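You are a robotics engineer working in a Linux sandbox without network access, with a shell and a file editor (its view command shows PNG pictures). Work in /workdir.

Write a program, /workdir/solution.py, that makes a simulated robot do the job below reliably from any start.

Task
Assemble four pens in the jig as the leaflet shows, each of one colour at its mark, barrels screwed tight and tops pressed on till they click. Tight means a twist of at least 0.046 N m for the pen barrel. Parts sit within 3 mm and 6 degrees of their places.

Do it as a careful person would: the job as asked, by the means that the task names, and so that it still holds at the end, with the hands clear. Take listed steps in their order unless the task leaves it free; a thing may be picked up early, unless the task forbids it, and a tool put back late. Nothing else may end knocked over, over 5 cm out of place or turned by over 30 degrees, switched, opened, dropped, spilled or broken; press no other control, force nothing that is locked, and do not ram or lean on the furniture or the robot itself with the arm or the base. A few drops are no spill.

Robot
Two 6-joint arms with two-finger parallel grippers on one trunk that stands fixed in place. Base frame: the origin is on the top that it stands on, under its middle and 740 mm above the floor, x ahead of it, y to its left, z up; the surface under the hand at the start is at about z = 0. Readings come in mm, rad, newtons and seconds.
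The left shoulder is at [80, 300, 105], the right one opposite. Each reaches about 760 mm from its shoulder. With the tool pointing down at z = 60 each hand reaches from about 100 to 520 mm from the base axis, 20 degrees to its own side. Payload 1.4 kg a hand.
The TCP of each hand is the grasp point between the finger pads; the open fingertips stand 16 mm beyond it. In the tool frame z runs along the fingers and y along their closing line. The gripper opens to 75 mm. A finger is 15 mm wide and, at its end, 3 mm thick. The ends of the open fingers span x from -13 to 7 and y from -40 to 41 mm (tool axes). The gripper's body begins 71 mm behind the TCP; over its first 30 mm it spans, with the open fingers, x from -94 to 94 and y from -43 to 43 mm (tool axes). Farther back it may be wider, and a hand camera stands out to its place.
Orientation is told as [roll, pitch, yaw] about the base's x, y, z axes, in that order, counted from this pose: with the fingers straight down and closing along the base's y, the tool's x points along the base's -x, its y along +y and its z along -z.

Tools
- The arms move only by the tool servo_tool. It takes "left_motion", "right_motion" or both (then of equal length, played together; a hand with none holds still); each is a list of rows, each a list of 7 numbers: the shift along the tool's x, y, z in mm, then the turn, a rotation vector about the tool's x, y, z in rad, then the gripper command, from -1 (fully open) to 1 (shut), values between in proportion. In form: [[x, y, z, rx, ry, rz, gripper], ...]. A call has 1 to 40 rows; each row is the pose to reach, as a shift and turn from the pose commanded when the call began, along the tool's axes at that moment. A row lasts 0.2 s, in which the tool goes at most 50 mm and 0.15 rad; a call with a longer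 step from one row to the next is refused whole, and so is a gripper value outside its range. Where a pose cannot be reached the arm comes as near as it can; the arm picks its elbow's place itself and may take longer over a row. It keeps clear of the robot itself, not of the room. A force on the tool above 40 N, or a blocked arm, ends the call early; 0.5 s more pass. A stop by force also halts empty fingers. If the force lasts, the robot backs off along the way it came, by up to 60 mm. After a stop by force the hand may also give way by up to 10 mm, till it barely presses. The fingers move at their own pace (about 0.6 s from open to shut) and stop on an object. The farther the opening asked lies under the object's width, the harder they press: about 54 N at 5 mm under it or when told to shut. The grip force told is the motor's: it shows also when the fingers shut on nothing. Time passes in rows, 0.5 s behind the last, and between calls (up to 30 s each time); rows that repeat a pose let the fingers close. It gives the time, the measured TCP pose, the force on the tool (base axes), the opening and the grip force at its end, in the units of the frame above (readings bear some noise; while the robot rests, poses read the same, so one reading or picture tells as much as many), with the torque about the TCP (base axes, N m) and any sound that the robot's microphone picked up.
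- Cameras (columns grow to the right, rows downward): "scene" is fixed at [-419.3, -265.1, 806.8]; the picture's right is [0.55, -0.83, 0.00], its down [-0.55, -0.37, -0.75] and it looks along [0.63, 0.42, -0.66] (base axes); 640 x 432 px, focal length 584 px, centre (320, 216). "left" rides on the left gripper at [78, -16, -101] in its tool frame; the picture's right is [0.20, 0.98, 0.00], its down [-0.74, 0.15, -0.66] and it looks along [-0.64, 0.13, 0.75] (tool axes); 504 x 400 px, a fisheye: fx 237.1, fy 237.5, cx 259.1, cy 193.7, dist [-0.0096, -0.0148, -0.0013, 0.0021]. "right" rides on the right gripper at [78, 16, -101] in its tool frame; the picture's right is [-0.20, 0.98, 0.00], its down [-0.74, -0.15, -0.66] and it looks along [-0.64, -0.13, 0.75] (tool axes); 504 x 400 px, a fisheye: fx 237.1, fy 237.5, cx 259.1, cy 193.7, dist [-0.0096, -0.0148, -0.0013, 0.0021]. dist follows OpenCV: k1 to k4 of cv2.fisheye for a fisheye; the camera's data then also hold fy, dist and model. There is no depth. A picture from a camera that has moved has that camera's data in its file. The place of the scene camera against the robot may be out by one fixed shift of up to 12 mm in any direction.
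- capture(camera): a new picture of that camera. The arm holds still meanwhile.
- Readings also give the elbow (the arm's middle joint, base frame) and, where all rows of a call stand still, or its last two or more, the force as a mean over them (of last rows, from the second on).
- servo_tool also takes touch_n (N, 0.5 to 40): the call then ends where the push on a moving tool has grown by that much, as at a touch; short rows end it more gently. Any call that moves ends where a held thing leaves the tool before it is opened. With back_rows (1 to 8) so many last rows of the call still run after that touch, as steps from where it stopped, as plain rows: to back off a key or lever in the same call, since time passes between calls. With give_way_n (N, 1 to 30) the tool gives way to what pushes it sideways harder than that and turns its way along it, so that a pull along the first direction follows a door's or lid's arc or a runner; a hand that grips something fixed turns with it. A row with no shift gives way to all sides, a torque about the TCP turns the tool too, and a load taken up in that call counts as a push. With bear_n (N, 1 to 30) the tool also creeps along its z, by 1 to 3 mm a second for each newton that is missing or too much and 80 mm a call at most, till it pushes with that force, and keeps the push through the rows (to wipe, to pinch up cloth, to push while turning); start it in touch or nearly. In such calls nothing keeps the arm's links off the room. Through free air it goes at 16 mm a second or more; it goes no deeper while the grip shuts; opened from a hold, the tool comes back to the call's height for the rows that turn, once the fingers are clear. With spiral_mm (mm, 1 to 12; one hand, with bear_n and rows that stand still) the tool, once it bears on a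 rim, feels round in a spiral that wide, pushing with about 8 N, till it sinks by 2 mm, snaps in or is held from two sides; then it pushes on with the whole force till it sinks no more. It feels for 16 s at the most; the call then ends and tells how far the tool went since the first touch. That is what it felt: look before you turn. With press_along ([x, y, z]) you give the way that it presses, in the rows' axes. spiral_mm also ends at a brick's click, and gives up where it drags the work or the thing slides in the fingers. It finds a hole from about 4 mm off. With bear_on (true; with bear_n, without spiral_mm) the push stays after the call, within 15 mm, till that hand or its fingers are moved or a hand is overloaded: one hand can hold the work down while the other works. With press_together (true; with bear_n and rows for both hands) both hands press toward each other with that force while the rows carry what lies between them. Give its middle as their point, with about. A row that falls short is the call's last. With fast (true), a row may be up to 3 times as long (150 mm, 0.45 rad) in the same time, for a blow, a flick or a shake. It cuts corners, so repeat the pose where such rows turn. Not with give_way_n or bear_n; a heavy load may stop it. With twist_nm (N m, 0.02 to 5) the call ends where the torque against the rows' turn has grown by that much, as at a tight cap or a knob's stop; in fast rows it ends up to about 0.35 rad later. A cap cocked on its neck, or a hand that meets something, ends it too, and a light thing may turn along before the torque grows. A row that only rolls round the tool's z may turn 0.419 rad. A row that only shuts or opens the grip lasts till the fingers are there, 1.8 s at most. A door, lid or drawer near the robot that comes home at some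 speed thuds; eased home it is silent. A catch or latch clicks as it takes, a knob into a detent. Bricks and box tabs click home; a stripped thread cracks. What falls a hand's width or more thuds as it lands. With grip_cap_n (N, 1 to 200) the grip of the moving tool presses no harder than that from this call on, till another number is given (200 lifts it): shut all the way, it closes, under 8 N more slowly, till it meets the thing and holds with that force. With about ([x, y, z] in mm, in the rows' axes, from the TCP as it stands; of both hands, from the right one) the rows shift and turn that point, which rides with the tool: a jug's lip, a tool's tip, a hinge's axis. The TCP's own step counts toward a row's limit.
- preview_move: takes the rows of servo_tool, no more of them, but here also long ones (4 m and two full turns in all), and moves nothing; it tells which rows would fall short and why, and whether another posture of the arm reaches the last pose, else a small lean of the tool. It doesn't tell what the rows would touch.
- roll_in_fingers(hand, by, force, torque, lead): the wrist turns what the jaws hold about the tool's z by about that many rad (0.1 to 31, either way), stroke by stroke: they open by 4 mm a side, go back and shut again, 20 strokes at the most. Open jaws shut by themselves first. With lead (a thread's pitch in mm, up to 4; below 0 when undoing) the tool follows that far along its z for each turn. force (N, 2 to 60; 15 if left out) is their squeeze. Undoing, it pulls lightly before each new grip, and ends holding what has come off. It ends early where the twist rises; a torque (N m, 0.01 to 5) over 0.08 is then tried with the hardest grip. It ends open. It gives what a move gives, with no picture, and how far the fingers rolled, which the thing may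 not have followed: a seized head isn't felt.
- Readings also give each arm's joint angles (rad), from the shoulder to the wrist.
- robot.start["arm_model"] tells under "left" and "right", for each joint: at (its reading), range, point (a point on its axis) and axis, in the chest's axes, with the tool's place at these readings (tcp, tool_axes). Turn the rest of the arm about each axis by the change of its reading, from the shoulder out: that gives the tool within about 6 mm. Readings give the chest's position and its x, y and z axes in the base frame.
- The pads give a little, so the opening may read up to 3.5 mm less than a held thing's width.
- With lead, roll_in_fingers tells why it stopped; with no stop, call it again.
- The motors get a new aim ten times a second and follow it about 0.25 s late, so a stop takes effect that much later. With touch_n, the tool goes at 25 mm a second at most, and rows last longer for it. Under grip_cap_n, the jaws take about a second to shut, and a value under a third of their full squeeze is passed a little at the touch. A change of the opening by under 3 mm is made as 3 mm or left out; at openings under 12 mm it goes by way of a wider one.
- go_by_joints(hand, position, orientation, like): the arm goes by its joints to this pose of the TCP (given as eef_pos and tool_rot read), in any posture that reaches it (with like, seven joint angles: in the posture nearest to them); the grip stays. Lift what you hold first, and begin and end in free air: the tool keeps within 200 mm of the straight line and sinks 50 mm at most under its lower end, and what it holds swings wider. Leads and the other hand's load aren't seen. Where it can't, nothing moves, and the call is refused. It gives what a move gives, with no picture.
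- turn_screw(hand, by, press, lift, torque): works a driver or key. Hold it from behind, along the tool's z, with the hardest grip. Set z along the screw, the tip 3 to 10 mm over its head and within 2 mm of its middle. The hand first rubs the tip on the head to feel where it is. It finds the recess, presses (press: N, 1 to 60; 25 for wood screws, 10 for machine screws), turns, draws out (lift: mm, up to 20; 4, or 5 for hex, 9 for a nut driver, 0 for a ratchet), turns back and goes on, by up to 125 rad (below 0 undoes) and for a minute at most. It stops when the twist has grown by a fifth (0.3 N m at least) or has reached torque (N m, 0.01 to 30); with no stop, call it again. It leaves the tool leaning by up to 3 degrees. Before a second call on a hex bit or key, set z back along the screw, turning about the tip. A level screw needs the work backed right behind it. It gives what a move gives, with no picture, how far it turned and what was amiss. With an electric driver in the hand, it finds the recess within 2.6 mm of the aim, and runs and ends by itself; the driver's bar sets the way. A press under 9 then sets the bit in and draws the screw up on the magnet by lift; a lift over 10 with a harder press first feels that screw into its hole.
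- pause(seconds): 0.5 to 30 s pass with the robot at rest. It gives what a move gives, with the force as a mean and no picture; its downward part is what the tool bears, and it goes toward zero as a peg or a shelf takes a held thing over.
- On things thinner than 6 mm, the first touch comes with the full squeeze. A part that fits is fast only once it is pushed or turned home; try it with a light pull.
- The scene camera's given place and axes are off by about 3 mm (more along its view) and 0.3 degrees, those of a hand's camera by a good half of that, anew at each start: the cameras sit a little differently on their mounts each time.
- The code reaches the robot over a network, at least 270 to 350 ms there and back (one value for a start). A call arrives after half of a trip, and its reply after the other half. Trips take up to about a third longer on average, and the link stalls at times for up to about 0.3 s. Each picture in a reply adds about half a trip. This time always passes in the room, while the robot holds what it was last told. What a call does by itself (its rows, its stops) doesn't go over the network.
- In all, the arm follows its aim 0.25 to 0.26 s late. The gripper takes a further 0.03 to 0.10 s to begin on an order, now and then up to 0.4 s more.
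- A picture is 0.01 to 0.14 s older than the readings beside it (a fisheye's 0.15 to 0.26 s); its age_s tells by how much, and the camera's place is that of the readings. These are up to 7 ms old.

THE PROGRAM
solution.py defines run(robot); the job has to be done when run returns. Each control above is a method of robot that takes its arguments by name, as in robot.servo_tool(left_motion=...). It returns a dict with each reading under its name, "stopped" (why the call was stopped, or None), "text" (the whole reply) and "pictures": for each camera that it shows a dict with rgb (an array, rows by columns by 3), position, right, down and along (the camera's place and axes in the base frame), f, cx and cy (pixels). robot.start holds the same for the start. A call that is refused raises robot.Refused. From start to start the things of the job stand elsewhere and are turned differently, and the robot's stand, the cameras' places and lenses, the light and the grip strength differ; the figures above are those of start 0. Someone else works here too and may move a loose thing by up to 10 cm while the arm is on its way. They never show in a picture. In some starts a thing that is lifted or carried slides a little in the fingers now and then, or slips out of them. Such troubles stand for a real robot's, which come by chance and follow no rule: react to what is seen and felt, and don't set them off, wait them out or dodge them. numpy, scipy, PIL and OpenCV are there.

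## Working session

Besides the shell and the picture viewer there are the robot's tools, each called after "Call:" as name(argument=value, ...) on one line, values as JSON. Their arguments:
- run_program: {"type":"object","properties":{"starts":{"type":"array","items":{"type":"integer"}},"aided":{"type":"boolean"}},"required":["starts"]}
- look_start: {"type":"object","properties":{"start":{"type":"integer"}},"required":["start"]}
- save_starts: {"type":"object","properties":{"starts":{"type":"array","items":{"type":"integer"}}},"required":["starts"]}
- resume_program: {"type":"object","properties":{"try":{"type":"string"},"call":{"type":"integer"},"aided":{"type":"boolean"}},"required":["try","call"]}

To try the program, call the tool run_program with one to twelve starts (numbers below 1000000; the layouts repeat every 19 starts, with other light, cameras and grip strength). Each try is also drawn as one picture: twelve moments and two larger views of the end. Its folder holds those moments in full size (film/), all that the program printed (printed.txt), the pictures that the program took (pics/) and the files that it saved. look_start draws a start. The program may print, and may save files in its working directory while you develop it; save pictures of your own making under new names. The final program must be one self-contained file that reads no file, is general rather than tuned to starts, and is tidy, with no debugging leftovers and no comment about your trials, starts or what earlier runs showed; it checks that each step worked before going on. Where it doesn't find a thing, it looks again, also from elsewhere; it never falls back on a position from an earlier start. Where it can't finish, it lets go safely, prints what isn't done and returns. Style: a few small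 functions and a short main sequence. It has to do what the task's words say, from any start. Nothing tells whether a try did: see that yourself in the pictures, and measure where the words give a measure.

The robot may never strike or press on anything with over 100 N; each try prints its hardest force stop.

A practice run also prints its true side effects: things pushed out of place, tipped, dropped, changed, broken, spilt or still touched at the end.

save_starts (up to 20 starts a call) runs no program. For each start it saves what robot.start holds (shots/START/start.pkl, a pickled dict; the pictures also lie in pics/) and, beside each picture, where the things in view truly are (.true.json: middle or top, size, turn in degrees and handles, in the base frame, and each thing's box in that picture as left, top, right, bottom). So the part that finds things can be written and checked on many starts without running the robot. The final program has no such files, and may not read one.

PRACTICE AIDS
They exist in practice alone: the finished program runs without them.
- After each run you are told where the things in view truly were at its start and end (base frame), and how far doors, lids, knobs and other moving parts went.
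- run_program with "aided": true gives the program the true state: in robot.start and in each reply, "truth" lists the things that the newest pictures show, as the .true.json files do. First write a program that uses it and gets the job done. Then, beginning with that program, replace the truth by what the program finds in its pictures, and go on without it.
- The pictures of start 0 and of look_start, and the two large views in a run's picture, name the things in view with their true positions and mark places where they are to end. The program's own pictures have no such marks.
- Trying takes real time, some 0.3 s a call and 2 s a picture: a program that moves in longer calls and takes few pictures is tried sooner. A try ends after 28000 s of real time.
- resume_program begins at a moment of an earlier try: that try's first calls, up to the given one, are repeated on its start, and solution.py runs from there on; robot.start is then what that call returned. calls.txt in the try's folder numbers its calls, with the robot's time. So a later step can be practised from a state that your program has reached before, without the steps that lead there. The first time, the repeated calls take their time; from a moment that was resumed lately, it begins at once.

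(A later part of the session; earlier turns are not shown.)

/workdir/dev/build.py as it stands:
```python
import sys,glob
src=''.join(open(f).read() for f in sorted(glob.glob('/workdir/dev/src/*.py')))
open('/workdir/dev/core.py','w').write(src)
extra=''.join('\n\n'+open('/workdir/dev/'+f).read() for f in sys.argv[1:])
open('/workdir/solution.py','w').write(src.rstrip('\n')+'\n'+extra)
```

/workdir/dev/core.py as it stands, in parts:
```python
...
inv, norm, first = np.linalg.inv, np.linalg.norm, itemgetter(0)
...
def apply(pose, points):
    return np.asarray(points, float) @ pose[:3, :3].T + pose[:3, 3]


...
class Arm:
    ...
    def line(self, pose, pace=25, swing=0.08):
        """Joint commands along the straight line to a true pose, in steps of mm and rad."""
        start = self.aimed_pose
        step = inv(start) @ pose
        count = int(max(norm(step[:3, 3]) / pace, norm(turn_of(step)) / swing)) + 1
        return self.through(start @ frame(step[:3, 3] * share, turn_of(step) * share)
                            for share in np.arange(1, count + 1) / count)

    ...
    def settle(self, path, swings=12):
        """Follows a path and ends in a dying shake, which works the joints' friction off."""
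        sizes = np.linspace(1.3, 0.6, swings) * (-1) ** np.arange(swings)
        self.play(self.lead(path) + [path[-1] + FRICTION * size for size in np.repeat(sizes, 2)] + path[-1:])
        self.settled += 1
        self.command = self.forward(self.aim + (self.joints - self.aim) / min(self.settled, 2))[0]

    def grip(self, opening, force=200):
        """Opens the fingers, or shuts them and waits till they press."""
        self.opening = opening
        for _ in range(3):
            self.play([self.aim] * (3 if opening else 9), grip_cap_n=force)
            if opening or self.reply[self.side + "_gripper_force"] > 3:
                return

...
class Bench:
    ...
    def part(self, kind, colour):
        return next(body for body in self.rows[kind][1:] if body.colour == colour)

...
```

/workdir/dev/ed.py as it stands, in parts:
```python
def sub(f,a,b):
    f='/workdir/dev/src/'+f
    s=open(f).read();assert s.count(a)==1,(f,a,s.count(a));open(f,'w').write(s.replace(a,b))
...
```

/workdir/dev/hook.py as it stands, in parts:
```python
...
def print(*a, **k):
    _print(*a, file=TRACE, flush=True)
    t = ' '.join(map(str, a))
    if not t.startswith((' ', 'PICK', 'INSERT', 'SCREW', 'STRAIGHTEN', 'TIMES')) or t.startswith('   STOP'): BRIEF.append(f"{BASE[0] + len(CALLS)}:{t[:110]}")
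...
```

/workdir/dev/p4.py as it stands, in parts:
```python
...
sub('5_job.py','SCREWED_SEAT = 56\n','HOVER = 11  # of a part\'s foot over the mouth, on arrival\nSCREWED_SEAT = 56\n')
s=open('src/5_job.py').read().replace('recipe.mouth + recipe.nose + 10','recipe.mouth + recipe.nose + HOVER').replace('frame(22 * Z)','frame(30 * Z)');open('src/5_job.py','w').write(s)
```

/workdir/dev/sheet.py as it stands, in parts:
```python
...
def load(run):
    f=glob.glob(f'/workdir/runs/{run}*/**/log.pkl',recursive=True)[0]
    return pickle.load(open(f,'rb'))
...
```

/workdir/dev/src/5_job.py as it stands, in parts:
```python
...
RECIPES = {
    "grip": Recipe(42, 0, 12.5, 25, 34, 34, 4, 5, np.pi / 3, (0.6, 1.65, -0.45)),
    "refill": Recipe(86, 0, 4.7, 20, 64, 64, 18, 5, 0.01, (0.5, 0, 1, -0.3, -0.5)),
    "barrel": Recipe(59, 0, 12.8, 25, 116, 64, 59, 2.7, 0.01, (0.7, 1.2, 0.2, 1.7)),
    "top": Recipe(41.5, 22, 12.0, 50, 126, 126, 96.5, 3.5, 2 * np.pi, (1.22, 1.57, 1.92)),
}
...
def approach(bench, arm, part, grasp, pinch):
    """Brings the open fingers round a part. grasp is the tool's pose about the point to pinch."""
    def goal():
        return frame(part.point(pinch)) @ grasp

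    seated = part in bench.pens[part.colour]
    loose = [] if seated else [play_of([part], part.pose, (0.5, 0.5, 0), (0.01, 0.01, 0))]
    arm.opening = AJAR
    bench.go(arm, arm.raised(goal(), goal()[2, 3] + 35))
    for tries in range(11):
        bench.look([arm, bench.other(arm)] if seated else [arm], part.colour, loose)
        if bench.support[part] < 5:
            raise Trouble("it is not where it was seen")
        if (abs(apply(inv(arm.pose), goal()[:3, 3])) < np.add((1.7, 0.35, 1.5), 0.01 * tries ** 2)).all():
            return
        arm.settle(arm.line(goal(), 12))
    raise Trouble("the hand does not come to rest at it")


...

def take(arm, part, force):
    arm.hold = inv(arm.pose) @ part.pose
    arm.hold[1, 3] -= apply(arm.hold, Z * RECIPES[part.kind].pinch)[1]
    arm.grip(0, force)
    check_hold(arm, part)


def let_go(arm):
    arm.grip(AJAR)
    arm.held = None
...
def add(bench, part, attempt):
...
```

Call:
run_program(starts=[207,31415,155,67,22,44], aided=true)

```text
start 207: the program ran to its end; ended at 805 s after 424 calls; force stops 0; side effects: none; picture: runs/025_start207/film.png
truly, at the start (base frame, mm): pen grip middle [355.0, 155.0, 33.0], turned -90.0 degrees; ink refill middle [304.0, 214.0, 52.0], turned -90.0 degrees; pen grip middle [255.0, 155.0, 33.0], turned -80.0 degrees; ink refill middle [404.0, 214.0, 52.0], turned -90.0 degrees; pen grip middle [405.0, 155.0, 33.0], turned -70.0 degrees; ink refill middle [254.0, 214.0, 52.0], turned -90.0 degrees; pen grip middle [305.0, 155.0, 33.0], turned -60.0 degrees; ink refill middle [354.0, 214.0, 52.0], turned -90.0 degrees; pen barrel middle [405.0, -210.0, 38.0], turned -90.0 degrees; pen top middle [255.0, -282.0, 42.0], turned -90.0 degrees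; pen barrel middle [305.0, -210.0, 38.0], turned -90.0 degrees; pen top middle [355.0, -282.0, 42.0], turned -90.0 degrees; pen barrel middle [355.0, -210.0, 38.0], turned -90.0 degrees; pen top middle [305.0, -282.0, 42.0], turned -90.0 degrees; pen barrel middle [255.0, -210.0, 38.0], turned -90.0 degrees; pen top middle [405.0, -282.0, 42.0], turned -90.0 degrees
truly, at the end (base frame, mm): pen grip middle [355.0, 155.0, 33.0], turned -90.0 degrees; ink refill middle [304.0, 214.0, 52.0], turned -90.0 degrees; pen grip middle [255.0, 155.0, 33.0], turned -80.0 degrees; ink refill middle [404.0, 214.0, 52.0], turned -90.0 degrees; pen grip middle [405.0, 155.0, 33.0], turned -70.0 degrees; ink refill middle [254.0, 214.0, 52.0], turned -90.0 degrees; pen grip middle [305.0, 155.0, 33.0], turned -60.0 degrees; ink refill middle [354.0, 214.0, 52.0], turned -90.0 degrees; pen barrel middle [405.0, -210.0, 38.0], turned -90.0 degrees; pen top middle [255.0, -282.0, 42.0], turned -82.0 degrees; pen barrel middle [305.0, -210.0, 38.0], turned -90.0 degrees; pen top middle [355.0, -282.0, 42.0], turned -100.0 degrees; pen barrel middle [355.0, -210.0, 38.0], turned -90.0 degrees; pen top middle [305.0, -282.0, 42.0], turned -100.0 degrees; pen barrel middle [255.0, -210.0, 38.0], turned -90.0 degrees; pen top middle [405.0, -282.0, 42.0], turned -98.0 degrees
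48 trials

start 31415: the program ran to its end; ended at 858 s after 430 calls; force stops 0; side effects: none; picture: runs/025_start31415/film.png
truly, at the start (base frame, mm): pen grip middle [355.0, 155.0, 33.0], turned -90.0 degrees; ink refill middle [304.0, 214.0, 52.0], turned -90.0 degrees; pen grip middle [255.0, 155.0, 33.0], turned -80.0 degrees; ink refill middle [404.0, 214.0, 52.0], turned -90.0 degrees; pen grip middle [405.0, 155.0, 33.0], turned -70.0 degrees; ink refill middle [254.0, 214.0, 52.0], turned -90.0 degrees; pen grip middle [305.0, 155.0, 33.0], turned -60.0 degrees; ink refill middle [354.0, 214.0, 52.0], turned -90.0 degrees; pen barrel middle [405.0, -210.0, 38.0], turned -90.0 degrees; pen top middle [255.0, -282.0, 42.0], turned -90.0 degrees; pen barrel middle [305.0, -210.0, 38.0], turned -90.0 degrees; pen top middle [355.0, -282.0, 42.0], turned -90.0 degrees; pen barrel middle [355.0, -210.0, 38.0], turned -90.0 degrees; pen top middle [305.0, -282.0, 42.0], turned -90.0 degrees; pen barrel middle [255.0, -210.0, 38.0], turned -90.0 degrees; pen top middle [405.0, -282.0, 42.0], turned -90.0 degrees
truly, at the end (base frame, mm): pen grip middle [355.0, 155.0, 33.0], turned -90.0 degrees; ink refill middle [304.0, 214.0, 52.0], turned -90.0 degrees; pen grip middle [255.0, 155.0, 33.0], turned -80.0 degrees; ink refill middle [404.0, 214.0, 52.0], turned -90.0 degrees; pen grip middle [405.0, 155.0, 33.0], turned -70.0 degrees; ink refill middle [254.0, 214.0, 52.0], turned -90.0 degrees; pen grip middle [305.0, 155.0, 33.0], turned -60.0 degrees; ink refill middle [354.0, 214.0, 52.0], turned -90.0 degrees; pen barrel middle [405.0, -210.0, 38.0], turned -90.0 degrees; pen top middle [255.0, -282.0, 42.0], turned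 -85.0 degrees; pen barrel middle [305.0, -210.0, 38.0], turned -90.0 degrees; pen top middle [355.0, -282.0, 42.0], turned -98.0 degrees; pen barrel middle [355.0, -210.0, 38.0], turned -90.0 degrees; pen top middle [306.0, -282.0, 42.0], turned -80.0 degrees; pen barrel middle [255.0, -210.0, 38.0], turned -90.0 degrees; pen top middle [405.0, -282.0, 42.0], turned -99.0 degrees
48 trials

start 155: the program ran to its end; ended at 668 s after 334 calls; force stops 1, the hardest at 40 N; side effects: none; picture: runs/025_start155/film.png
truly, at the start (base frame, mm): pen grip middle [255.0, 205.0, 33.0], turned -90.0 degrees; ink refill middle [204.0, 264.0, 52.0], turned -90.0 degrees; pen grip middle [155.0, 205.0, 33.0], turned -80.0 degrees; ink refill middle [304.0, 264.0, 52.0], turned -90.0 degrees; pen grip middle [305.0, 205.0, 33.0], turned -70.0 degrees; ink refill middle [154.0, 264.0, 52.0], turned -90.0 degrees; pen grip middle [205.0, 205.0, 33.0], turned -60.0 degrees; ink refill middle [254.0, 264.0, 52.0], turned -90.0 degrees; pen barrel middle [305.0, -160.0, 38.0], turned -90.0 degrees; pen top middle [155.0, -232.0, 42.0], turned -90.0 degrees; pen barrel middle [205.0, -160.0, 38.0], turned -90.0 degrees; pen top middle [255.0, -232.0, 42.0], turned -90.0 degrees; pen barrel middle [255.0, -160.0, 38.0], turned -90.0 degrees; pen top middle [205.0, -232.0, 42.0], turned -90.0 degrees; pen barrel middle [155.0, -160.0, 38.0], turned -90.0 degrees; pen top middle [305.0, -232.0, 42.0], turned -90.0 degrees
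truly, at the end (base frame, mm): pen grip middle [255.0, 205.0, 33.0], turned -90.0 degrees; ink refill middle [304.0, 264.0, 52.0], turned -90.0 degrees; pen grip middle [305.0, 205.0, 33.0], turned -70.0 degrees; ink refill middle [254.0, 264.0, 52.0], turned -90.0 degrees; pen barrel middle [305.0, -160.0, 38.0], turned -90.0 degrees; pen top middle [155.0, -232.0, 42.0], turned -90.0 degrees; pen barrel middle [205.0, -160.0, 38.0], turned -90.0 degrees; pen top middle [255.0, -232.0, 42.0], turned -100.0 degrees; pen barrel middle [255.0, -160.0, 38.0], turned -90.0 degrees; pen top middle [205.0, -232.0, 42.0], turned -97.0 degrees; pen barrel middle [155.0, -160.0, 38.0], turned -90.0 degrees; pen top middle [305.0, -232.0, 42.0], turned -91.0 degrees; leaflet middle [491.0, -51.0, 133.0], turned -87.0 degrees
blue the left arm did not get through: stopped in row 4 (left hand): the force on the tool passed its limit at 40 N (the readings are from after the stop); the commanded pose is now the measured one
36 trials

start 67: the program ran to its end; ended at 830 s after 427 calls; force stops 0; side effects: none; picture: runs/025_start67/film.png
truly, at the start (base frame, mm): pen grip middle [255.0, 205.0, 33.0], turned -90.0 degrees; ink refill middle [204.0, 264.0, 52.0], turned -90.0 degrees; pen grip middle [155.0, 205.0, 33.0], turned -80.0 degrees; ink refill middle [304.0, 264.0, 52.0], turned -90.0 degrees; pen grip middle [305.0, 205.0, 33.0], turned -70.0 degrees; ink refill middle [154.0, 264.0, 52.0], turned -90.0 degrees; pen grip middle [205.0, 205.0, 33.0], turned -60.0 degrees; ink refill middle [254.0, 264.0, 52.0], turned -90.0 degrees; pen barrel middle [305.0, -160.0, 38.0], turned -90.0 degrees; pen top middle [155.0, -232.0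, 42.0], turned -90.0 degrees; pen barrel middle [205.0, -160.0, 38.0], turned -90.0 degrees; pen top middle [255.0, -232.0, 42.0], turned -90.0 degrees; pen barrel middle [255.0, -160.0, 38.0], turned -90.0 degrees; pen top middle [205.0, -232.0, 42.0], turned -90.0 degrees; pen barrel middle [155.0, -160.0, 38.0], turned -90.0 degrees; pen top middle [305.0, -232.0, 42.0], turned -90.0 degrees
truly, at the end (base frame, mm): pen grip middle [255.0, 205.0, 33.0], turned -90.0 degrees; ink refill middle [304.0, 264.0, 52.0], turned -90.0 degrees; pen grip middle [305.0, 205.0, 33.0], turned -70.0 degrees; pen grip middle [205.0, 205.0, 33.0], turned -60.0 degrees; ink refill middle [254.0, 264.0, 52.0], turned -90.0 degrees; pen barrel middle [305.0, -160.0, 38.0], turned -90.0 degrees; pen top middle [155.0, -232.0, 42.0], turned -93.0 degrees; pen barrel middle [205.0, -160.0, 38.0], turned -90.0 degrees; pen top middle [255.0, -232.0, 42.0], turned -91.0 degrees; pen barrel middle [255.0, -160.0, 38.0], turned -90.0 degrees; pen top middle [205.0, -232.0, 42.0], turned -86.0 degrees; pen barrel middle [155.0, -160.0, 38.0], turned -90.0 degrees; pen top middle [306.0, -232.0, 42.0], turned -81.0 degrees; leaflet middle [482.0, 7.0, 133.0], turned -93.0 degrees
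48 trials

start 22: the program ran to its end; ended at 836 s after 433 calls; force stops 0; side effects: none; picture: runs/025_start22/film.png
truly, at the start (base frame, mm): pen grip middle [255.0, 205.0, 33.0], turned -90.0 degrees; pen grip middle [155.0, 205.0, 33.0], turned -80.0 degrees; ink refill middle [304.0, 264.0, 52.0], turned -90.0 degrees; pen grip middle [305.0, 205.0, 33.0], turned -70.0 degrees; pen grip middle [205.0, 205.0, 33.0], turned -60.0 degrees; ink refill middle [254.0, 264.0, 52.0], turned -90.0 degrees; pen barrel middle [305.0, -160.0, 38.0], turned -90.0 degrees; pen barrel middle [205.0, -160.0, 38.0], turned -90.0 degrees; pen top middle [255.0, -232.0, 42.0], turned -90.0 degrees; pen barrel middle [255.0, -160.0, 38.0], turned -90.0 degrees; pen top middle [205.0, -232.0, 42.0], turned -90.0 degrees; pen barrel middle [155.0, -160.0, 38.0], turned -90.0 degrees; pen top middle [305.0, -232.0, 42.0], turned -90.0 degrees; large thumb nut middle [230.0, 430.0, 16.0], turned 90.0 degrees; leaflet middle [491.0, -51.0, 133.0], turned -87.0 degrees; large thumb nut middle [170.0, 430.0, 16.0], turned 90.0 degrees
truly, at the end (base frame, mm): pen grip middle [255.0, 205.0, 33.0], turned -90.0 degrees; ink refill middle [304.0, 264.0, 52.0], turned -90.0 degrees; pen grip middle [305.0, 205.0, 33.0], turned -70.0 degrees; pen grip middle [205.0, 205.0, 33.0], turned -60.0 degrees; ink refill middle [254.0, 264.0, 52.0], turned -90.0 degrees; pen barrel middle [305.0, -160.0, 38.0], turned -90.0 degrees; pen top middle [155.0, -232.0, 42.0], turned -86.0 degrees; pen barrel middle [205.0, -160.0, 38.0], turned -90.0 degrees; pen top middle [255.0, -232.0, 42.0], turned -94.0 degrees; pen barrel middle [255.0, -160.0, 38.0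], turned -90.0 degrees; pen top middle [206.0, -232.0, 42.0], turned -81.0 degrees; pen barrel middle [155.0, -160.0, 38.0], turned -90.0 degrees; pen top middle [305.0, -232.0, 42.0], turned -91.0 degrees; leaflet middle [491.0, -51.0, 133.0], turned -87.0 degrees
48 trials

start 44: the program ran to its end; ended at 865 s after 434 calls; force stops 0; side effects: none; picture: runs/025_start44/film.png
truly, at the start (base frame, mm): pen grip middle [355.0, 305.0, 33.0], turned -90.0 degrees; ink refill middle [304.0, 364.0, 52.0], turned -90.0 degrees; pen grip middle [255.0, 305.0, 33.0], turned -80.0 degrees; ink refill middle [404.0, 364.0, 52.0], turned -90.0 degrees; pen grip middle [405.0, 305.0, 33.0], turned -70.0 degrees; ink refill middle [254.0, 364.0, 52.0], turned -90.0 degrees; pen grip middle [305.0, 305.0, 33.0], turned -60.0 degrees; ink refill middle [354.0, 364.0, 52.0], turned -90.0 degrees; pen barrel middle [405.0, -60.0, 38.0], turned -90.0 degrees; pen top middle [255.0, -132.0, 42.0], turned -90.0 degrees; pen barrel middle [305.0, -60.0, 38.0], turned -90.0 degrees; pen top middle [355.0, -132.0, 42.0], turned -90.0 degrees; pen barrel middle [355.0, -60.0, 38.0], turned -90.0 degrees; pen top middle [305.0, -132.0, 42.0], turned -90.0 degrees; pen barrel middle [255.0, -60.0, 38.0], turned -90.0 degrees; pen top middle [405.0, -132.0, 42.0], turned -90.0 degrees
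truly, at the end (base frame, mm): pen grip middle [355.0, 305.0, 33.0], turned -90.0 degrees; ink refill middle [304.0, 364.0, 52.0], turned -90.0 degrees; ink refill middle [404.0, 364.0, 52.0], turned -90.0 degrees; pen grip middle [405.0, 305.0, 33.0], turned -70.0 degrees; ink refill middle [254.0, 364.0, 52.0], turned -90.0 degrees; ink refill middle [354.0, 364.0, 52.0], turned -90.0 degrees; pen barrel middle [405.0, -60.0, 38.0], turned -90.0 degrees; pen top middle [255.0, -132.0, 42.0], turned -81.0 degrees; pen barrel middle [305.0, -60.0, 38.0], turned -90.0 degrees; pen top middle [355.0, -132.0, 42.0], turned -101.0 degrees; pen barrel middle [355.0, -60.0, 38.0], turned -90.0 degrees; pen top middle [306.0, -132.0, 42.0], turned -77.0 degrees; pen barrel middle [255.0, -60.0, 38.0], turned -90.0 degrees; pen top middle [405.0, -132.0, 42.0], turned -97.0 degrees; leaflet middle [598.0, 157.0, 133.0], turned -94.0 degrees
48 trials
```

```bash
cd /workdir/dev; python3 build.py; cat > /tmp/turn.py <<'E'
import json,glob,sys,numpy as np
np.set_printoptions(suppress=True,precision=2,linewidth=200)
R=[dict(r,run=f.split('/')[-2]) for f in sorted(glob.glob(f'/workdir/runs/{sys.argv[1]}_*/turn.json')) for r in json.load(open(f))]
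for mode in sorted({r['mode'] for r in R}):
    S=[r for r in R if r['mode']==mode]
    print('mode',mode,len(S))
    for lo,hi in ((0,.2),(.2,.35),(.35,.5),(.5,.75),(.75,1.1),(1.1,3)):
        T=[r for r in S if lo<=abs(r['miss'][1])<hi]
        print(' ',lo,hi,'grasp',sorted(int(r['held']-r['before']) for r in T),' release',sorted(int(r['after']-r['held']) for r in T))
E
python3 /tmp/turn.py 025
```

```text
mode 0 92
  0 0.2 grasp [0, 0, 0, 0, 0, 0, 0, 0, 0, 0]  release [0, 0, 0, 0, 0, 0, 0, 0, 0, 1]
  0.2 0.35 grasp [-2, 0, 0, 0, 0, 0, 0, 1]  release [0, 0, 0, 0, 0, 0, 0, 0]
  0.35 0.5 grasp [0, 0, 0, 0, 0, 0, 0, 0, 0, 1]  release [0, 0, 0, 0, 0, 0, 0, 0, 0, 1]
  0.5 0.75 grasp [-6, -2, -1, -1, -1, -1, -1, -1, 0, 0, 0, 0, 0, 0, 2, 2, 2]  release [0, 0, 0, 0, 0, 0, 0, 0, 0, 0, 0, 0, 0, 0, 0, 1, 1]
  0.75 1.1 grasp [-7, -5, -3, -2, -2, -1, -1, -1, 0, 1, 1, 1, 2, 2, 2, 4]  release [0, 0, 0, 0, 0, 0, 0, 0, 0, 0, 0, 0, 0, 0, 0, 1]
  1.1 3 grasp [-9, -7, -6, -5, -4, -3, -3, -1, -1, -1, -1, -1, -1, 0, 0, 0, 0, 0, 0, 0, 1, 1, 1, 1, 1, 2, 2, 2, 2, 3, 3]  release [0, 0, 0, 0, 0, 0, 0, 0, 0, 0, 0, 0, 0, 0, 0, 0, 0, 0, 0, 0, 0, 0, 0, 0, 0, 0, 0, 0, 1, 1, 1]
mode 1 92
  0 0.2 grasp [-1, -1, 0, 0, 0, 0, 0, 0, 0, 1]  release [0, 0, 0, 0, 0, 0, 0, 0, 0, 0]
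  0.2 0.35 grasp [-1, -1, 0, 0, 0, 1, 1]  release [0, 0, 0, 0, 0, 0, 0]
  0.35 0.5 grasp [-2, -1, -1, -1, 0, 0, 0, 0, 0, 0, 0, 0, 3]  release [-1, 0, 0, 0, 0, 0, 0, 0, 0, 0, 0, 0, 0]
  0.5 0.75 grasp [-1, -1, -1, 0, 0, 0, 0, 0, 0, 0, 0, 0, 0, 0, 1, 1]  release [0, 0, 0, 0, 0, 0, 0, 0, 0, 0, 0, 0, 0, 0, 0, 1]
  0.75 1.1 grasp [-2, -1, -1, -1, -1, 0, 0, 0, 0, 0, 0, 0, 0, 1, 1, 1, 1, 2, 2, 3]  release [0, 0, 0, 0, 0, 0, 0, 0, 0, 0, 0, 0, 0, 0, 0, 0, 0, 0, 0, 0]
  1.1 3 grasp [-5, -4, -3, -2, -2, -2, -1, -1, 0, 0, 0, 0, 0, 0, 0, 0, 1, 1, 1, 2, 2, 2, 2, 4]  release [-1, 0, 0, 0, 0, 0, 0, 0, 0, 0, 0, 0, 0, 0, 0, 0, 0, 0, 0, 0, 0, 0, 0, 0]
mode 2 92
  0 0.2 grasp [-1, -1, 0, 0, 0, 0, 0, 1]  release [0, 0, 0, 0, 0, 0, 0, 0]
  0.2 0.35 grasp [-1, 0, 0, 0, 0, 0, 0, 0]  release [0, 0, 0, 0, 0, 0, 0, 0]
  0.35 0.5 grasp [-1, -1, 0, 0, 0, 0, 1, 1, 1]  release [0, 0, 0, 0, 0, 0, 0, 0, 0]
  0.5 0.75 grasp [-1, 0, 0, 0, 0, 0, 0, 0, 0, 0, 0, 0, 0, 0, 1, 1]  release [0, 0, 0, 0, 0, 0, 0, 0, 0, 0, 0, 0, 0, 0, 0, 0]
  0.75 1.1 grasp [-4, -2, -1, -1, -1, -1, 0, 0, 0, 0, 1, 1]  release [0, 0, 0, 0, 0, 0, 0, 0, 0, 0, 0, 1]
  1.1 3 grasp [-5, -2, -2, -2, -1, -1, -1, -1, -1, -1, -1, -1, -1, 0, 0, 0, 0, 0, 0, 1, 1, 1, 1, 1, 1, 1, 1, 1, 1, 2, 2, 2, 2, 2, 2, 2, 3, 4, 7]  release [0, 0, 0, 0, 0, 0, 0, 0, 0, 0, 0, 0, 0, 0, 0, 0, 0, 0, 0, 0, 0, 0, 0, 0, 0, 0, 0, 0, 0, 0, 0, 0, 0, 0, 1, 1, 1, 1, 2]
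```

```bash
cd /workdir/runs; python3 - <<'E'
import json,glob,numpy as np
R=[r for f in glob.glob('025_*/turn.json') for r in json.load(open(f))]
for m in range(3): print(m,np.percentile([r['w'] for r in R if r['mode']==m],[0,50,100]))
E
tail -12 025_start155/calls.txt; ls 025_start155/film; cat /tmp/c1.py; grep -n -B6 -A8 "STOP" 022_start162/trace.txt | cut -c1-260
```

```text
0 [11.6 11.9 12. ]
1 [11.6 11.9 12.2]
2 [11.6 11.9 12. ]
323 638.6 s capture
324 640.4 s servo_tool
325 640.7 s capture
326 643.0 s servo_tool
327 647.6 s servo_tool
328 652.1 s servo_tool
329 660.0 s servo_tool
330 661.6 s servo_tool
331 662.0 s capture
332 664.2 s servo_tool
333 665.7 s servo_tool
334 667.7 s servo_tool
00_0s.png
01_27s.png
02_81s.png
03_107s.png
04_141s.png
05_181s.png
06_231s.png
07_290s.png
08_363s.png
09_452s.png
10_566s.png
11_668s.png
import pickle,sys,numpy as np
np.set_printoptions(suppress=True, linewidth=200, precision=2)
d=pickle.load(open(f'/workdir/runs/{sys.argv[1]}/log.pkl','rb'))
for k in map(int,sys.argv[2:]):
    n,kw,r=d['calls'][k-1]
    print('CALL',k,n,{a:b for a,b in kw.items() if 'motion' not in a})
    for a,b in kw.items():
        if 'motion' in a: print(a); print(np.array(b)*[1,1,1,1000,1000,1000,1])
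    print(r['text'])
401-    roll 0 (200,) 0.176 [ 0.23 -0.93  2.06] [  1.  -2.  -7.   6.   5. -18.] 12.5 53.9
402-    roll 36 () -0.15 [ 0.49 -0.45  1.99] [  3. -10.   2.  -2.   5. -15.] 36.5 0.0
403-  HARD black barrel right [{'grip': -26.0, 'barrel': -76.0}, (np.float64(0.148), 53.0), (np.float64(0.186), 53.7), (np.float64(0.176), 53.9)] {'grip': -27.0, 'barrel': -78.0}
404-PICK blue top call 558 robot None real 1320
405-  plan [('left', 28, -69), ('left', 28, -89), ('left', 33, -109)]
406-  look 98 call 563 sup 22/142 miss [17.07  4.19 29.01] foot 15.0 lean [-0.  0.] off [ -4.   5.   1. -36. -14.  37.] sock  TRUE ([155.0, -232.0, 42.0], -90.0, 0, [15.0, 69.0])
407:   STOP servo_tool stopped in row 5 (left hand): the force on the tool passed its limit at 40 N (the readings are from after the stop); the commanded pose is now the measured one
408-blue top: the left arm did not get through: stopped in row 5 (left hand): the force on the tool passed its limit at 40 N (the readings are from after the stop); the commanded pose is now the measured one
409-  truth scene [('pen top', [155.0, -232.0, 42.0], -90.0, 0), ('pen top', [255.0, -232.0, 42.0], -90.0, 0), ('pen top', [205.0, -232.0, 42.0], -90.0, 0), ('pen top', [305.0, -232.0, 42.0], -90.0, 0)]
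410-  truth left [('pen top', [155.0, -232.0, 42.0], -90.0, 0), ('pen top', [255.0, -232.0, 42.0], -90.0, 0), ('pen top', [205.0, -232.0, 42.0], -90.0, 0), ('pen top', [305.0, -232.0, 42.0], -90.0, 0)]
411-  truth right [('pen top', [155.0, -232.0, 42.0], -90.0, 0), ('pen top', [255.0, -232.0, 42.0], -90.0, 0), ('pen top', [205.0, -232.0, 42.0], -90.0, 0), ('pen top', [305.0, -232.0, 42.0], -90.0, 0)]
412-PICK blue top call 567 robot None real 1339
413-  plan [('left', 28, -69), ('left', 30, -89), ('left', 33, -109)]
414-  look 100 call 571 sup 21/132 miss [12.99 -3.07 31.97] foot 15.0 lean [-0.  0.] off [ -4.  -0.  11. -44.  -9.  35.] sock  TRUE ([155.0, -232.0, 42.0], -90.0, 0, [15.0, 69.0])
415-    settle [0.69 0.22 2.48] [ -1.37   5.09 -20.17  19.81   0.24   1.32]
```

View /workdir/runs/025_start155/film.png

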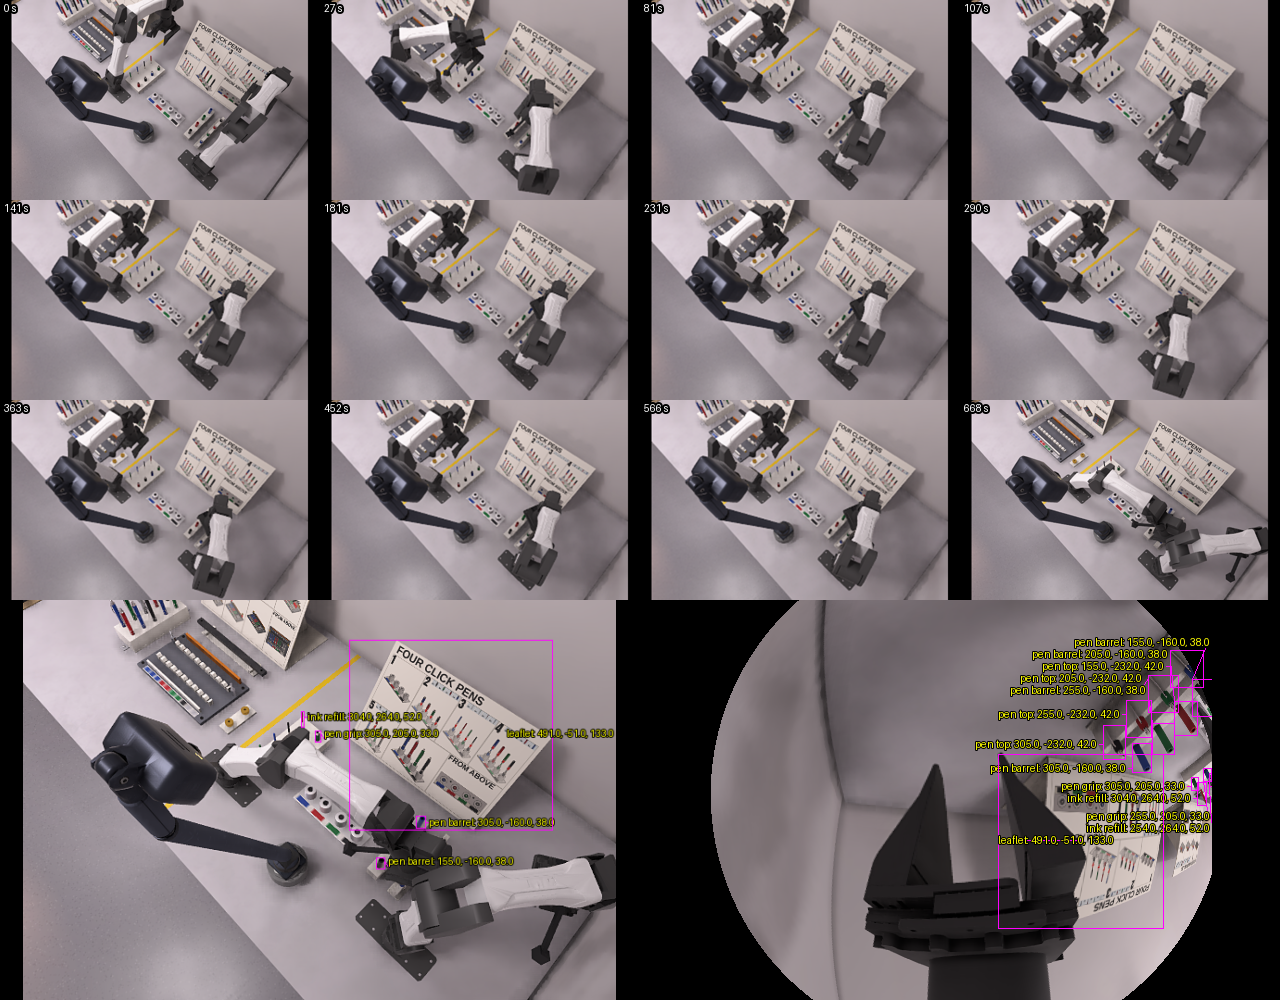

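```bash
cd /workdir/dev; python3 /tmp/c1.py 022_start162 562 564 2>&1 | cut -c1-400 | head -90; cat > /tmp/f1.py <<'E'
import pickle,glob,numpy as np,sys
np.set_printoptions(suppress=True, linewidth=200, precision=2)
rows=[]
for d in sorted(glob.glob('/workdir/runs/02[12]_*')):
    C=pickle.load(open(d+'/log.pkl','rb'))['calls']
    for k,(n,kw,r) in enumerate(C):
        if n!='servo_tool': continue
        s='left' if 'left_motion' in kw else 'right'
        F=np.array(r[s+'_wrist_force']); p=np.array(r[s+'_eef_pos']); b=np.array([80,300 if s=='left' else -300,105]); u=(p-b)/np.linalg.norm(p-b)
        rows.append((r[s+'_joint angles'][3],np.linalg.norm(F),F@u,np.linalg.norm(p-b)))
A=np.array(rows)
for lo in np.arange(0.6,2.6,.15):
    m=(A[:,0]>=lo)&(A[:,0]<lo+.15)
    if m.any(): print('elbow %.2f'%lo,m.sum(),'|F|',np.percentile(A[m,1],[50,90,100]),'radial',np.percentile(abs(A[m,2]),[50,90,100]),'reach',A[m,3].mean().round())
E
python3 /tmp/f1.py
```

```text
CALL 562 servo_tool {}
left_motion
[[  9.93  -0.46  15.86  -4.34  49.39   4.     0.04]
 [ 19.35  -0.71  28.9   -8.48  89.     7.7    0.04]
 [ 29.19  -0.87  41.6  -12.62 128.61  11.36   0.04]
 [ 39.42  -0.95  53.95 -16.76 168.23  15.     0.04]
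 [ 39.42  -0.95  53.95 -16.76 168.23  15.     0.04]
 [ 38.04  -0.89  51.68 -16.56 158.44  14.84   0.04]]
time: 1762.4
left_eef_pos: [160.4, -221.3, 97.3]
left_tool_rot: [0.037, -0.476, -1.279]
left_wrist_force: [-2.9, 9.9, -3.8]
left_ft_torque: [-0.12, 0.01, -0.03]
left_grip_width: 36.5
left_gripper_force: 0.1
left_joint angles: [1.4, 0.82, 0.0, 0.806, 1.044, 1.663, 0.108]
left_elbow: [96.1, 89.9, 285.0]
right_eef_pos: [297.7, -445.5, 163.2]
right_tool_rot: [0.058, -0.384, 0.517]
right_wrist_force: [3.3, -1.4, 1.9]
right_ft_torque: [0.05, 0.06, -0.03]
right_grip_width: 36.5
right_gripper_force: 0.0
right_joint angles: [-0.634, 0.002, 0.0, 1.658, 1.375, 1.196, -1.141]
right_elbow: [77.1, -312.1, 369.0]
left joints allow a turn about the tool's z of: [2.269, -1.92]
chest position: [0.1, 0.0, 104.8]
chest axes: [[1.0, 0.0, 0.0], [0.0, 1.0, 0.0], [0.0, 0.0, 1.0]]
CALL 564 servo_tool {}
left_motion
[[  2.5    0.64   4.98   1.77 -14.88  -5.14   0.04]
 [  5.97   0.71  12.37   2.42 -20.22  -7.4    0.04]
 [  9.44   0.78  19.75   3.07 -25.56  -9.65   0.04]
 [ 12.07  -5.36  25.77  -7.35  -1.64  26.57   0.04]
 [ 12.07  -5.36  25.77  -7.35  -1.64  26.57   0.04]
 [  8.59   5.11  18.66  10.86 -29.86 -36.65   0.04]
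 [  8.59   5.11  18.66  10.86 -29.86 -36.65   0.04]
 [ 11.88  -4.84  25.43  -6.44  -3.04  23.36   0.04]
 [ 11.88  -4.84  25.43  -6.44  -3.04  23.36   0.04]
 [  8.75   4.59  19.02   9.94 -28.44 -33.51   0.04]
 [  8.75   4.59  19.02   9.94 -28.44 -33.51   0.04]
 [ 11.69  -4.31  25.08  -5.53  -4.45  20.16   0.04]
 [ 11.69  -4.31  25.08  -5.53  -4.45  20.16   0.04]
 [  8.91   4.06  19.39   9.02 -27.01 -30.36   0.04]
 [  8.91   4.06  19.39   9.02 -27.01 -30.36   0.04]
 [ 11.5   -3.79  24.73  -4.62  -5.86  16.97   0.04]
 [ 11.5   -3.79  24.73  -4.62  -5.86  16.97   0.04]
 [  9.07   3.53  19.75   8.11 -25.59 -27.21   0.04]
 [  9.07   3.53  19.75   8.11 -25.59 -27.21   0.04]
 [ 11.32  -3.26  24.37  -3.7   -7.27  13.78   0.04]
 [ 11.32  -3.26  24.37  -3.7   -7.27  13.78   0.04]
 [  9.23   3.01  20.11   7.19 -24.16 -24.06   0.04]
 [  9.23   3.01  20.11   7.19 -24.16 -24.06   0.04]
 [ 11.13  -2.74  24.02  -2.79  -8.68  10.59   0.04]
 [ 11.13  -2.74  24.02  -2.79  -8.68  10.59   0.04]
 [  9.4    2.48  20.48   6.28 -22.74 -20.91   0.04]
 [  9.4    2.48  20.48   6.28 -22.74 -20.91   0.04]
 [ 10.2    0.    22.17   1.97 -16.05  -5.99   0.04]]
time: 1764.9
left_eef_pos: [158.8, -214.5, 63.8]
left_tool_rot: [0.04, -0.443, -1.281]
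left_wrist_force: [-0.2, 2.4, -0.3]
left_ft_torque: [-0.08, -0.02, -0.03]
left_grip_width: 36.2
left_gripper_force: 0.1
left_joint angles: [1.401, 0.803, 0.0, 0.962, 0.941, 1.663, 0.108]
left_elbow: [95.0, 93.0, 287.9]
right_eef_pos: [297.8, -445.3, 163.1]
right_tool_rot: [0.059, -0.384, 0.518]
right_wrist_force: [0.1, -0.6, -0.2]
right_ft_torque: [-0.04, -0.04, 0.0]
right_grip_width: 36.5
right_gripper_force: 0.0
right_joint angles: [-0.634, 0.003, 0.0, 1.658, 1.375, 1.197, -1.141]
right_elbow: [77.1, -312.1, 369.0]
left joints allow a turn about the tool's z of: [0.175, -1.92]
chest position: [0.1, 0.0, 104.8]
chest axes: [[1.0, 0.0, 0.0], [0.0, 1.0, 0.0], [0.0, 0.0, 1.0]]
stops so far: 1, the hardest at 40 N
stopped in row 5 (left hand): the force on the tool passed its limit at 40 N (the readings are from after the stop); the commanded pose is now the measured one
elbow 0.60 6 |F| [ 2.97  9.54 10.12] radial [2.57 8.62 9.13] reach 475.0
elbow 0.75 206 |F| [ 5.03 10.45 14.89] radial [ 4.54  9.66 13.9 ] reach 454.0
elbow 0.90 317 |F| [ 3.56  8.65 13.54] radial [ 3.21  7.95 12.39] reach 436.0
elbow 1.05 647 |F| [ 3.25  8.51 20.85] radial [ 2.63  6.83 12.32] reach 401.0
elbow 1.20 983 |F| [ 2.84  6.68 20.94] radial [ 2.31  5.71 10.05] reach 361.0
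elbow 1.35 1283 |F| [ 2.62  7.9  21.63] radial [2.14 6.42 9.78] reach 328.0
elbow 1.50 1722 |F| [ 2.75  8.1  20.31] radial [2.23 7.4  9.  ] reach 302.0
elbow 1.65 1875 |F| [ 2.84  7.72 19.96] radial [2.3  6.88 9.06] reach 271.0
elbow 1.80 1469 |F| [ 2.32  6.79 19.94] radial [1.63 5.96 7.68] reach 238.0
elbow 1.95 1082 |F| [ 2.06  5.84 19.28] radial [1.35 4.71 6.77] reach 216.0
elbow 2.10 619 |F| [ 1.69  3.34 20.05] radial [1.11 2.39 5.54] reach 197.0
elbow 2.25 281 |F| [1.57 2.67 3.88] radial [0.88 1.98 3.49] reach 158.0
elbow 2.40 57 |F| [1.53 2.52 2.74] radial [0.74 1.87 2.57] reach 145.0
```

```bash
cd /workdir/dev; cp -r src src_024; python3 - <<'E'
from ed import sub
f='src/5_job.py'
sub(f,"np.add((1.7, 0.35, 1.5), 0.01 * tries ** 2)).all():\n            return\n        arm.settle(arm.line(goal(), 12))","np.add((1.7, 0.35, 1.5), tries ** 2 / 200)).all():\n            return\n        arm.settle(arm.line(goal(), 6))")
sub(f,'''def take(arm, part, force):
    arm.hold = inv(arm.pose) @ part.pose
    arm.hold[1, 3] -= apply(arm.hold, Z * RECIPES[part.kind].pinch)[1]
    arm.grip(0, force)
''','''def take(arm, part, force):
    """Shuts the fingers on a part; on a top softly at first, as a knock from one finger would turn its clip."""
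    arm.hold = inv(arm.pose) @ part.pose
    arm.hold[1, 3] -= apply(arm.hold, Z * RECIPES[part.kind].pinch)[1]
    if part.kind == "top":
        arm.grip(RECIPES["top"].width + 5)
        arm.grip(0, 3.5)
    arm.grip(0, force)
''')
E
python3 build.py hook.py; diff -r src_024 src; cd /workdir/runs/024_start250001; ls pics | grep png | sort -n | tr '\n' ' ' | cut -c1-1500
```

```text
000_left.png 000_right.png 000_scene.png 004_left.png 010_right.png 012_left.png 015_right.png 018_left.png 021_right.png 025_left.png 028_left.png 031_left.png 034_left.png 043_left.png 044_right.png 048_left.png 049_right.png 052_left.png 053_right.png 061_right.png 062_left.png 067_left.png 070_left.png 072_left.png 075_left.png 077_left.png 080_left.png 089_left.png 090_right.png 094_left.png 095_right.png 098_left.png 099_right.png 106_right.png 107_left.png 112_left.png 114_left.png 117_left.png 119_left.png 121_left.png 124_left.png 132_left.png 133_right.png 135_left.png 136_right.png 140_left.png 141_right.png 148_left.png 149_right.png 153_left.png 156_left.png 163_left.png 164_right.png 167_left.png 168_right.png 171_left.png 172_right.png 179_left.png 180_right.png 184_left.png 187_left.png 197_left.png 198_right.png 200_left.png 201_right.png 206_left.png 207_right.png 213_right.png 214_left.png 219_left.png 221_left.png 223_left.png 225_left.png 234_left.png 235_right.png 237_left.png 238_right.png 241_left.png 242_right.png 248_right.png 249_left.png 253_left.png 256_left.png 258_left.png 265_left.png 266_right.png 270_left.png 271_right.png 277_left.png 278_right.png 282_left.png 284_left.png 287_left.png 295_left.png 296_right.png 298_left.png 299_right.png 301_left.png 302_right.png 309_left.png 310_right.png 314_right.png 316_right.png 318_right.png 321_right.png 323_right.png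 325_right.png 334_right.png 335_left.png 340_right.png 341_left.png 350_right.pngTraceback (most recent call last):
  File "<stdin>", line 3, in <module>
  File "/workdir/dev/ed.py", line 3, in sub
    s=open(f).read();assert s.count(a)==1,(f,a,s.count(a));open(f,'w').write(s.replace(a,b))
      ~~~~^^^
FileNotFoundError: [Errno 2] No such file or directory: '/workdir/dev/src/src/5_job.py'
```

```bash
cd /workdir/dev; cat ed.py; python3 - <<'E'
from ed import sub
f='5_job.py'
sub(f,"np.add((1.7, 0.35, 1.5), 0.01 * tries ** 2)).all():\n            return\n        arm.settle(arm.line(goal(), 12))","np.add((1.7, 0.35, 1.5), tries ** 2 / 200)).all():\n            return\n        arm.settle(arm.line(goal(), 6))")
sub(f,'''def take(arm, part, force):
    arm.hold = inv(arm.pose) @ part.pose
    arm.hold[1, 3] -= apply(arm.hold, Z * RECIPES[part.kind].pinch)[1]
    arm.grip(0, force)
''','''def take(arm, part, force):
    """Shuts the fingers on a part; on a top softly at first, as a knock from one finger would turn its clip."""
    arm.hold = inv(arm.pose) @ part.pose
    arm.hold[1, 3] -= apply(arm.hold, Z * RECIPES[part.kind].pinch)[1]
    if part.kind == "top":
        arm.grip(RECIPES["top"].width + 5)
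        arm.grip(0, 3.5)
    arm.grip(0, force)
''')
E
python3 build.py hook.py; diff -r src_024 src; cd /workdir/runs/024_start250001; ls pics | grep png | sort -n | awk -F_ '$1>=320 && $1<400' | tr '\n' ' '
python3 - <<'E'
from PIL import Image, ImageDraw
import glob,os
fs=[f for f in sorted(glob.glob('pics/*.png')) if 325<=int(os.path.basename(f).split('_')[0])<=362]
S=Image.new('RGB',(504*4,400*((len(fs)+3)//4)))
for k,n in enumerate(fs):
    im=Image.open(n).convert('RGB'); ImageDraw.Draw(im).text((5,5),n,fill=(255,255,0)); S.paste(im,(504*(k%4),400*(k//4)))
S.save('/tmp/s.png')
E
```

```text
def sub(f,a,b):
    f='/workdir/dev/src/'+f
    s=open(f).read();assert s.count(a)==1,(f,a,s.count(a));open(f,'w').write(s.replace(a,b))
def cut(f,a,b,new):
    f='/workdir/dev/src/'+f
    s=open(f).read();i=s.index(a);j=s.index(b,i) if b else len(s);open(f,'w').write(s[:i]+new+s[j:])
diff -r src_024/5_job.py src/5_job.py
82c82
<         if (abs(apply(inv(arm.pose), goal()[:3, 3])) < np.add((1.7, 0.35, 1.5), 0.01 * tries ** 2)).all():
---
>         if (abs(apply(inv(arm.pose), goal()[:3, 3])) < np.add((1.7, 0.35, 1.5), tries ** 2 / 200)).all():
84c84
<         arm.settle(arm.line(goal(), 12))
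---
>         arm.settle(arm.line(goal(), 6))
94a95
>     """Shuts the fingers on a part; on a top softly at first, as a knock from one finger would turn its clip."""
96a98,100
>     if part.kind == "top":
>         arm.grip(RECIPES["top"].width + 5)
>         arm.grip(0, 3.5)
321_right.png 323_right.png 325_right.png 334_right.png 335_left.png 340_right.png 341_left.png 350_right.png 351_left.png 354_right.png 355_left.png 357_right.png 358_left.png 362_right.png 363_left.png 368_left.png 369_right.png 374_right.png 376_right.png 384_right.png 385_left.png 387_right.png 388_left.png 393_right.png 394_left.png 396_right.png 397_left.png 
```

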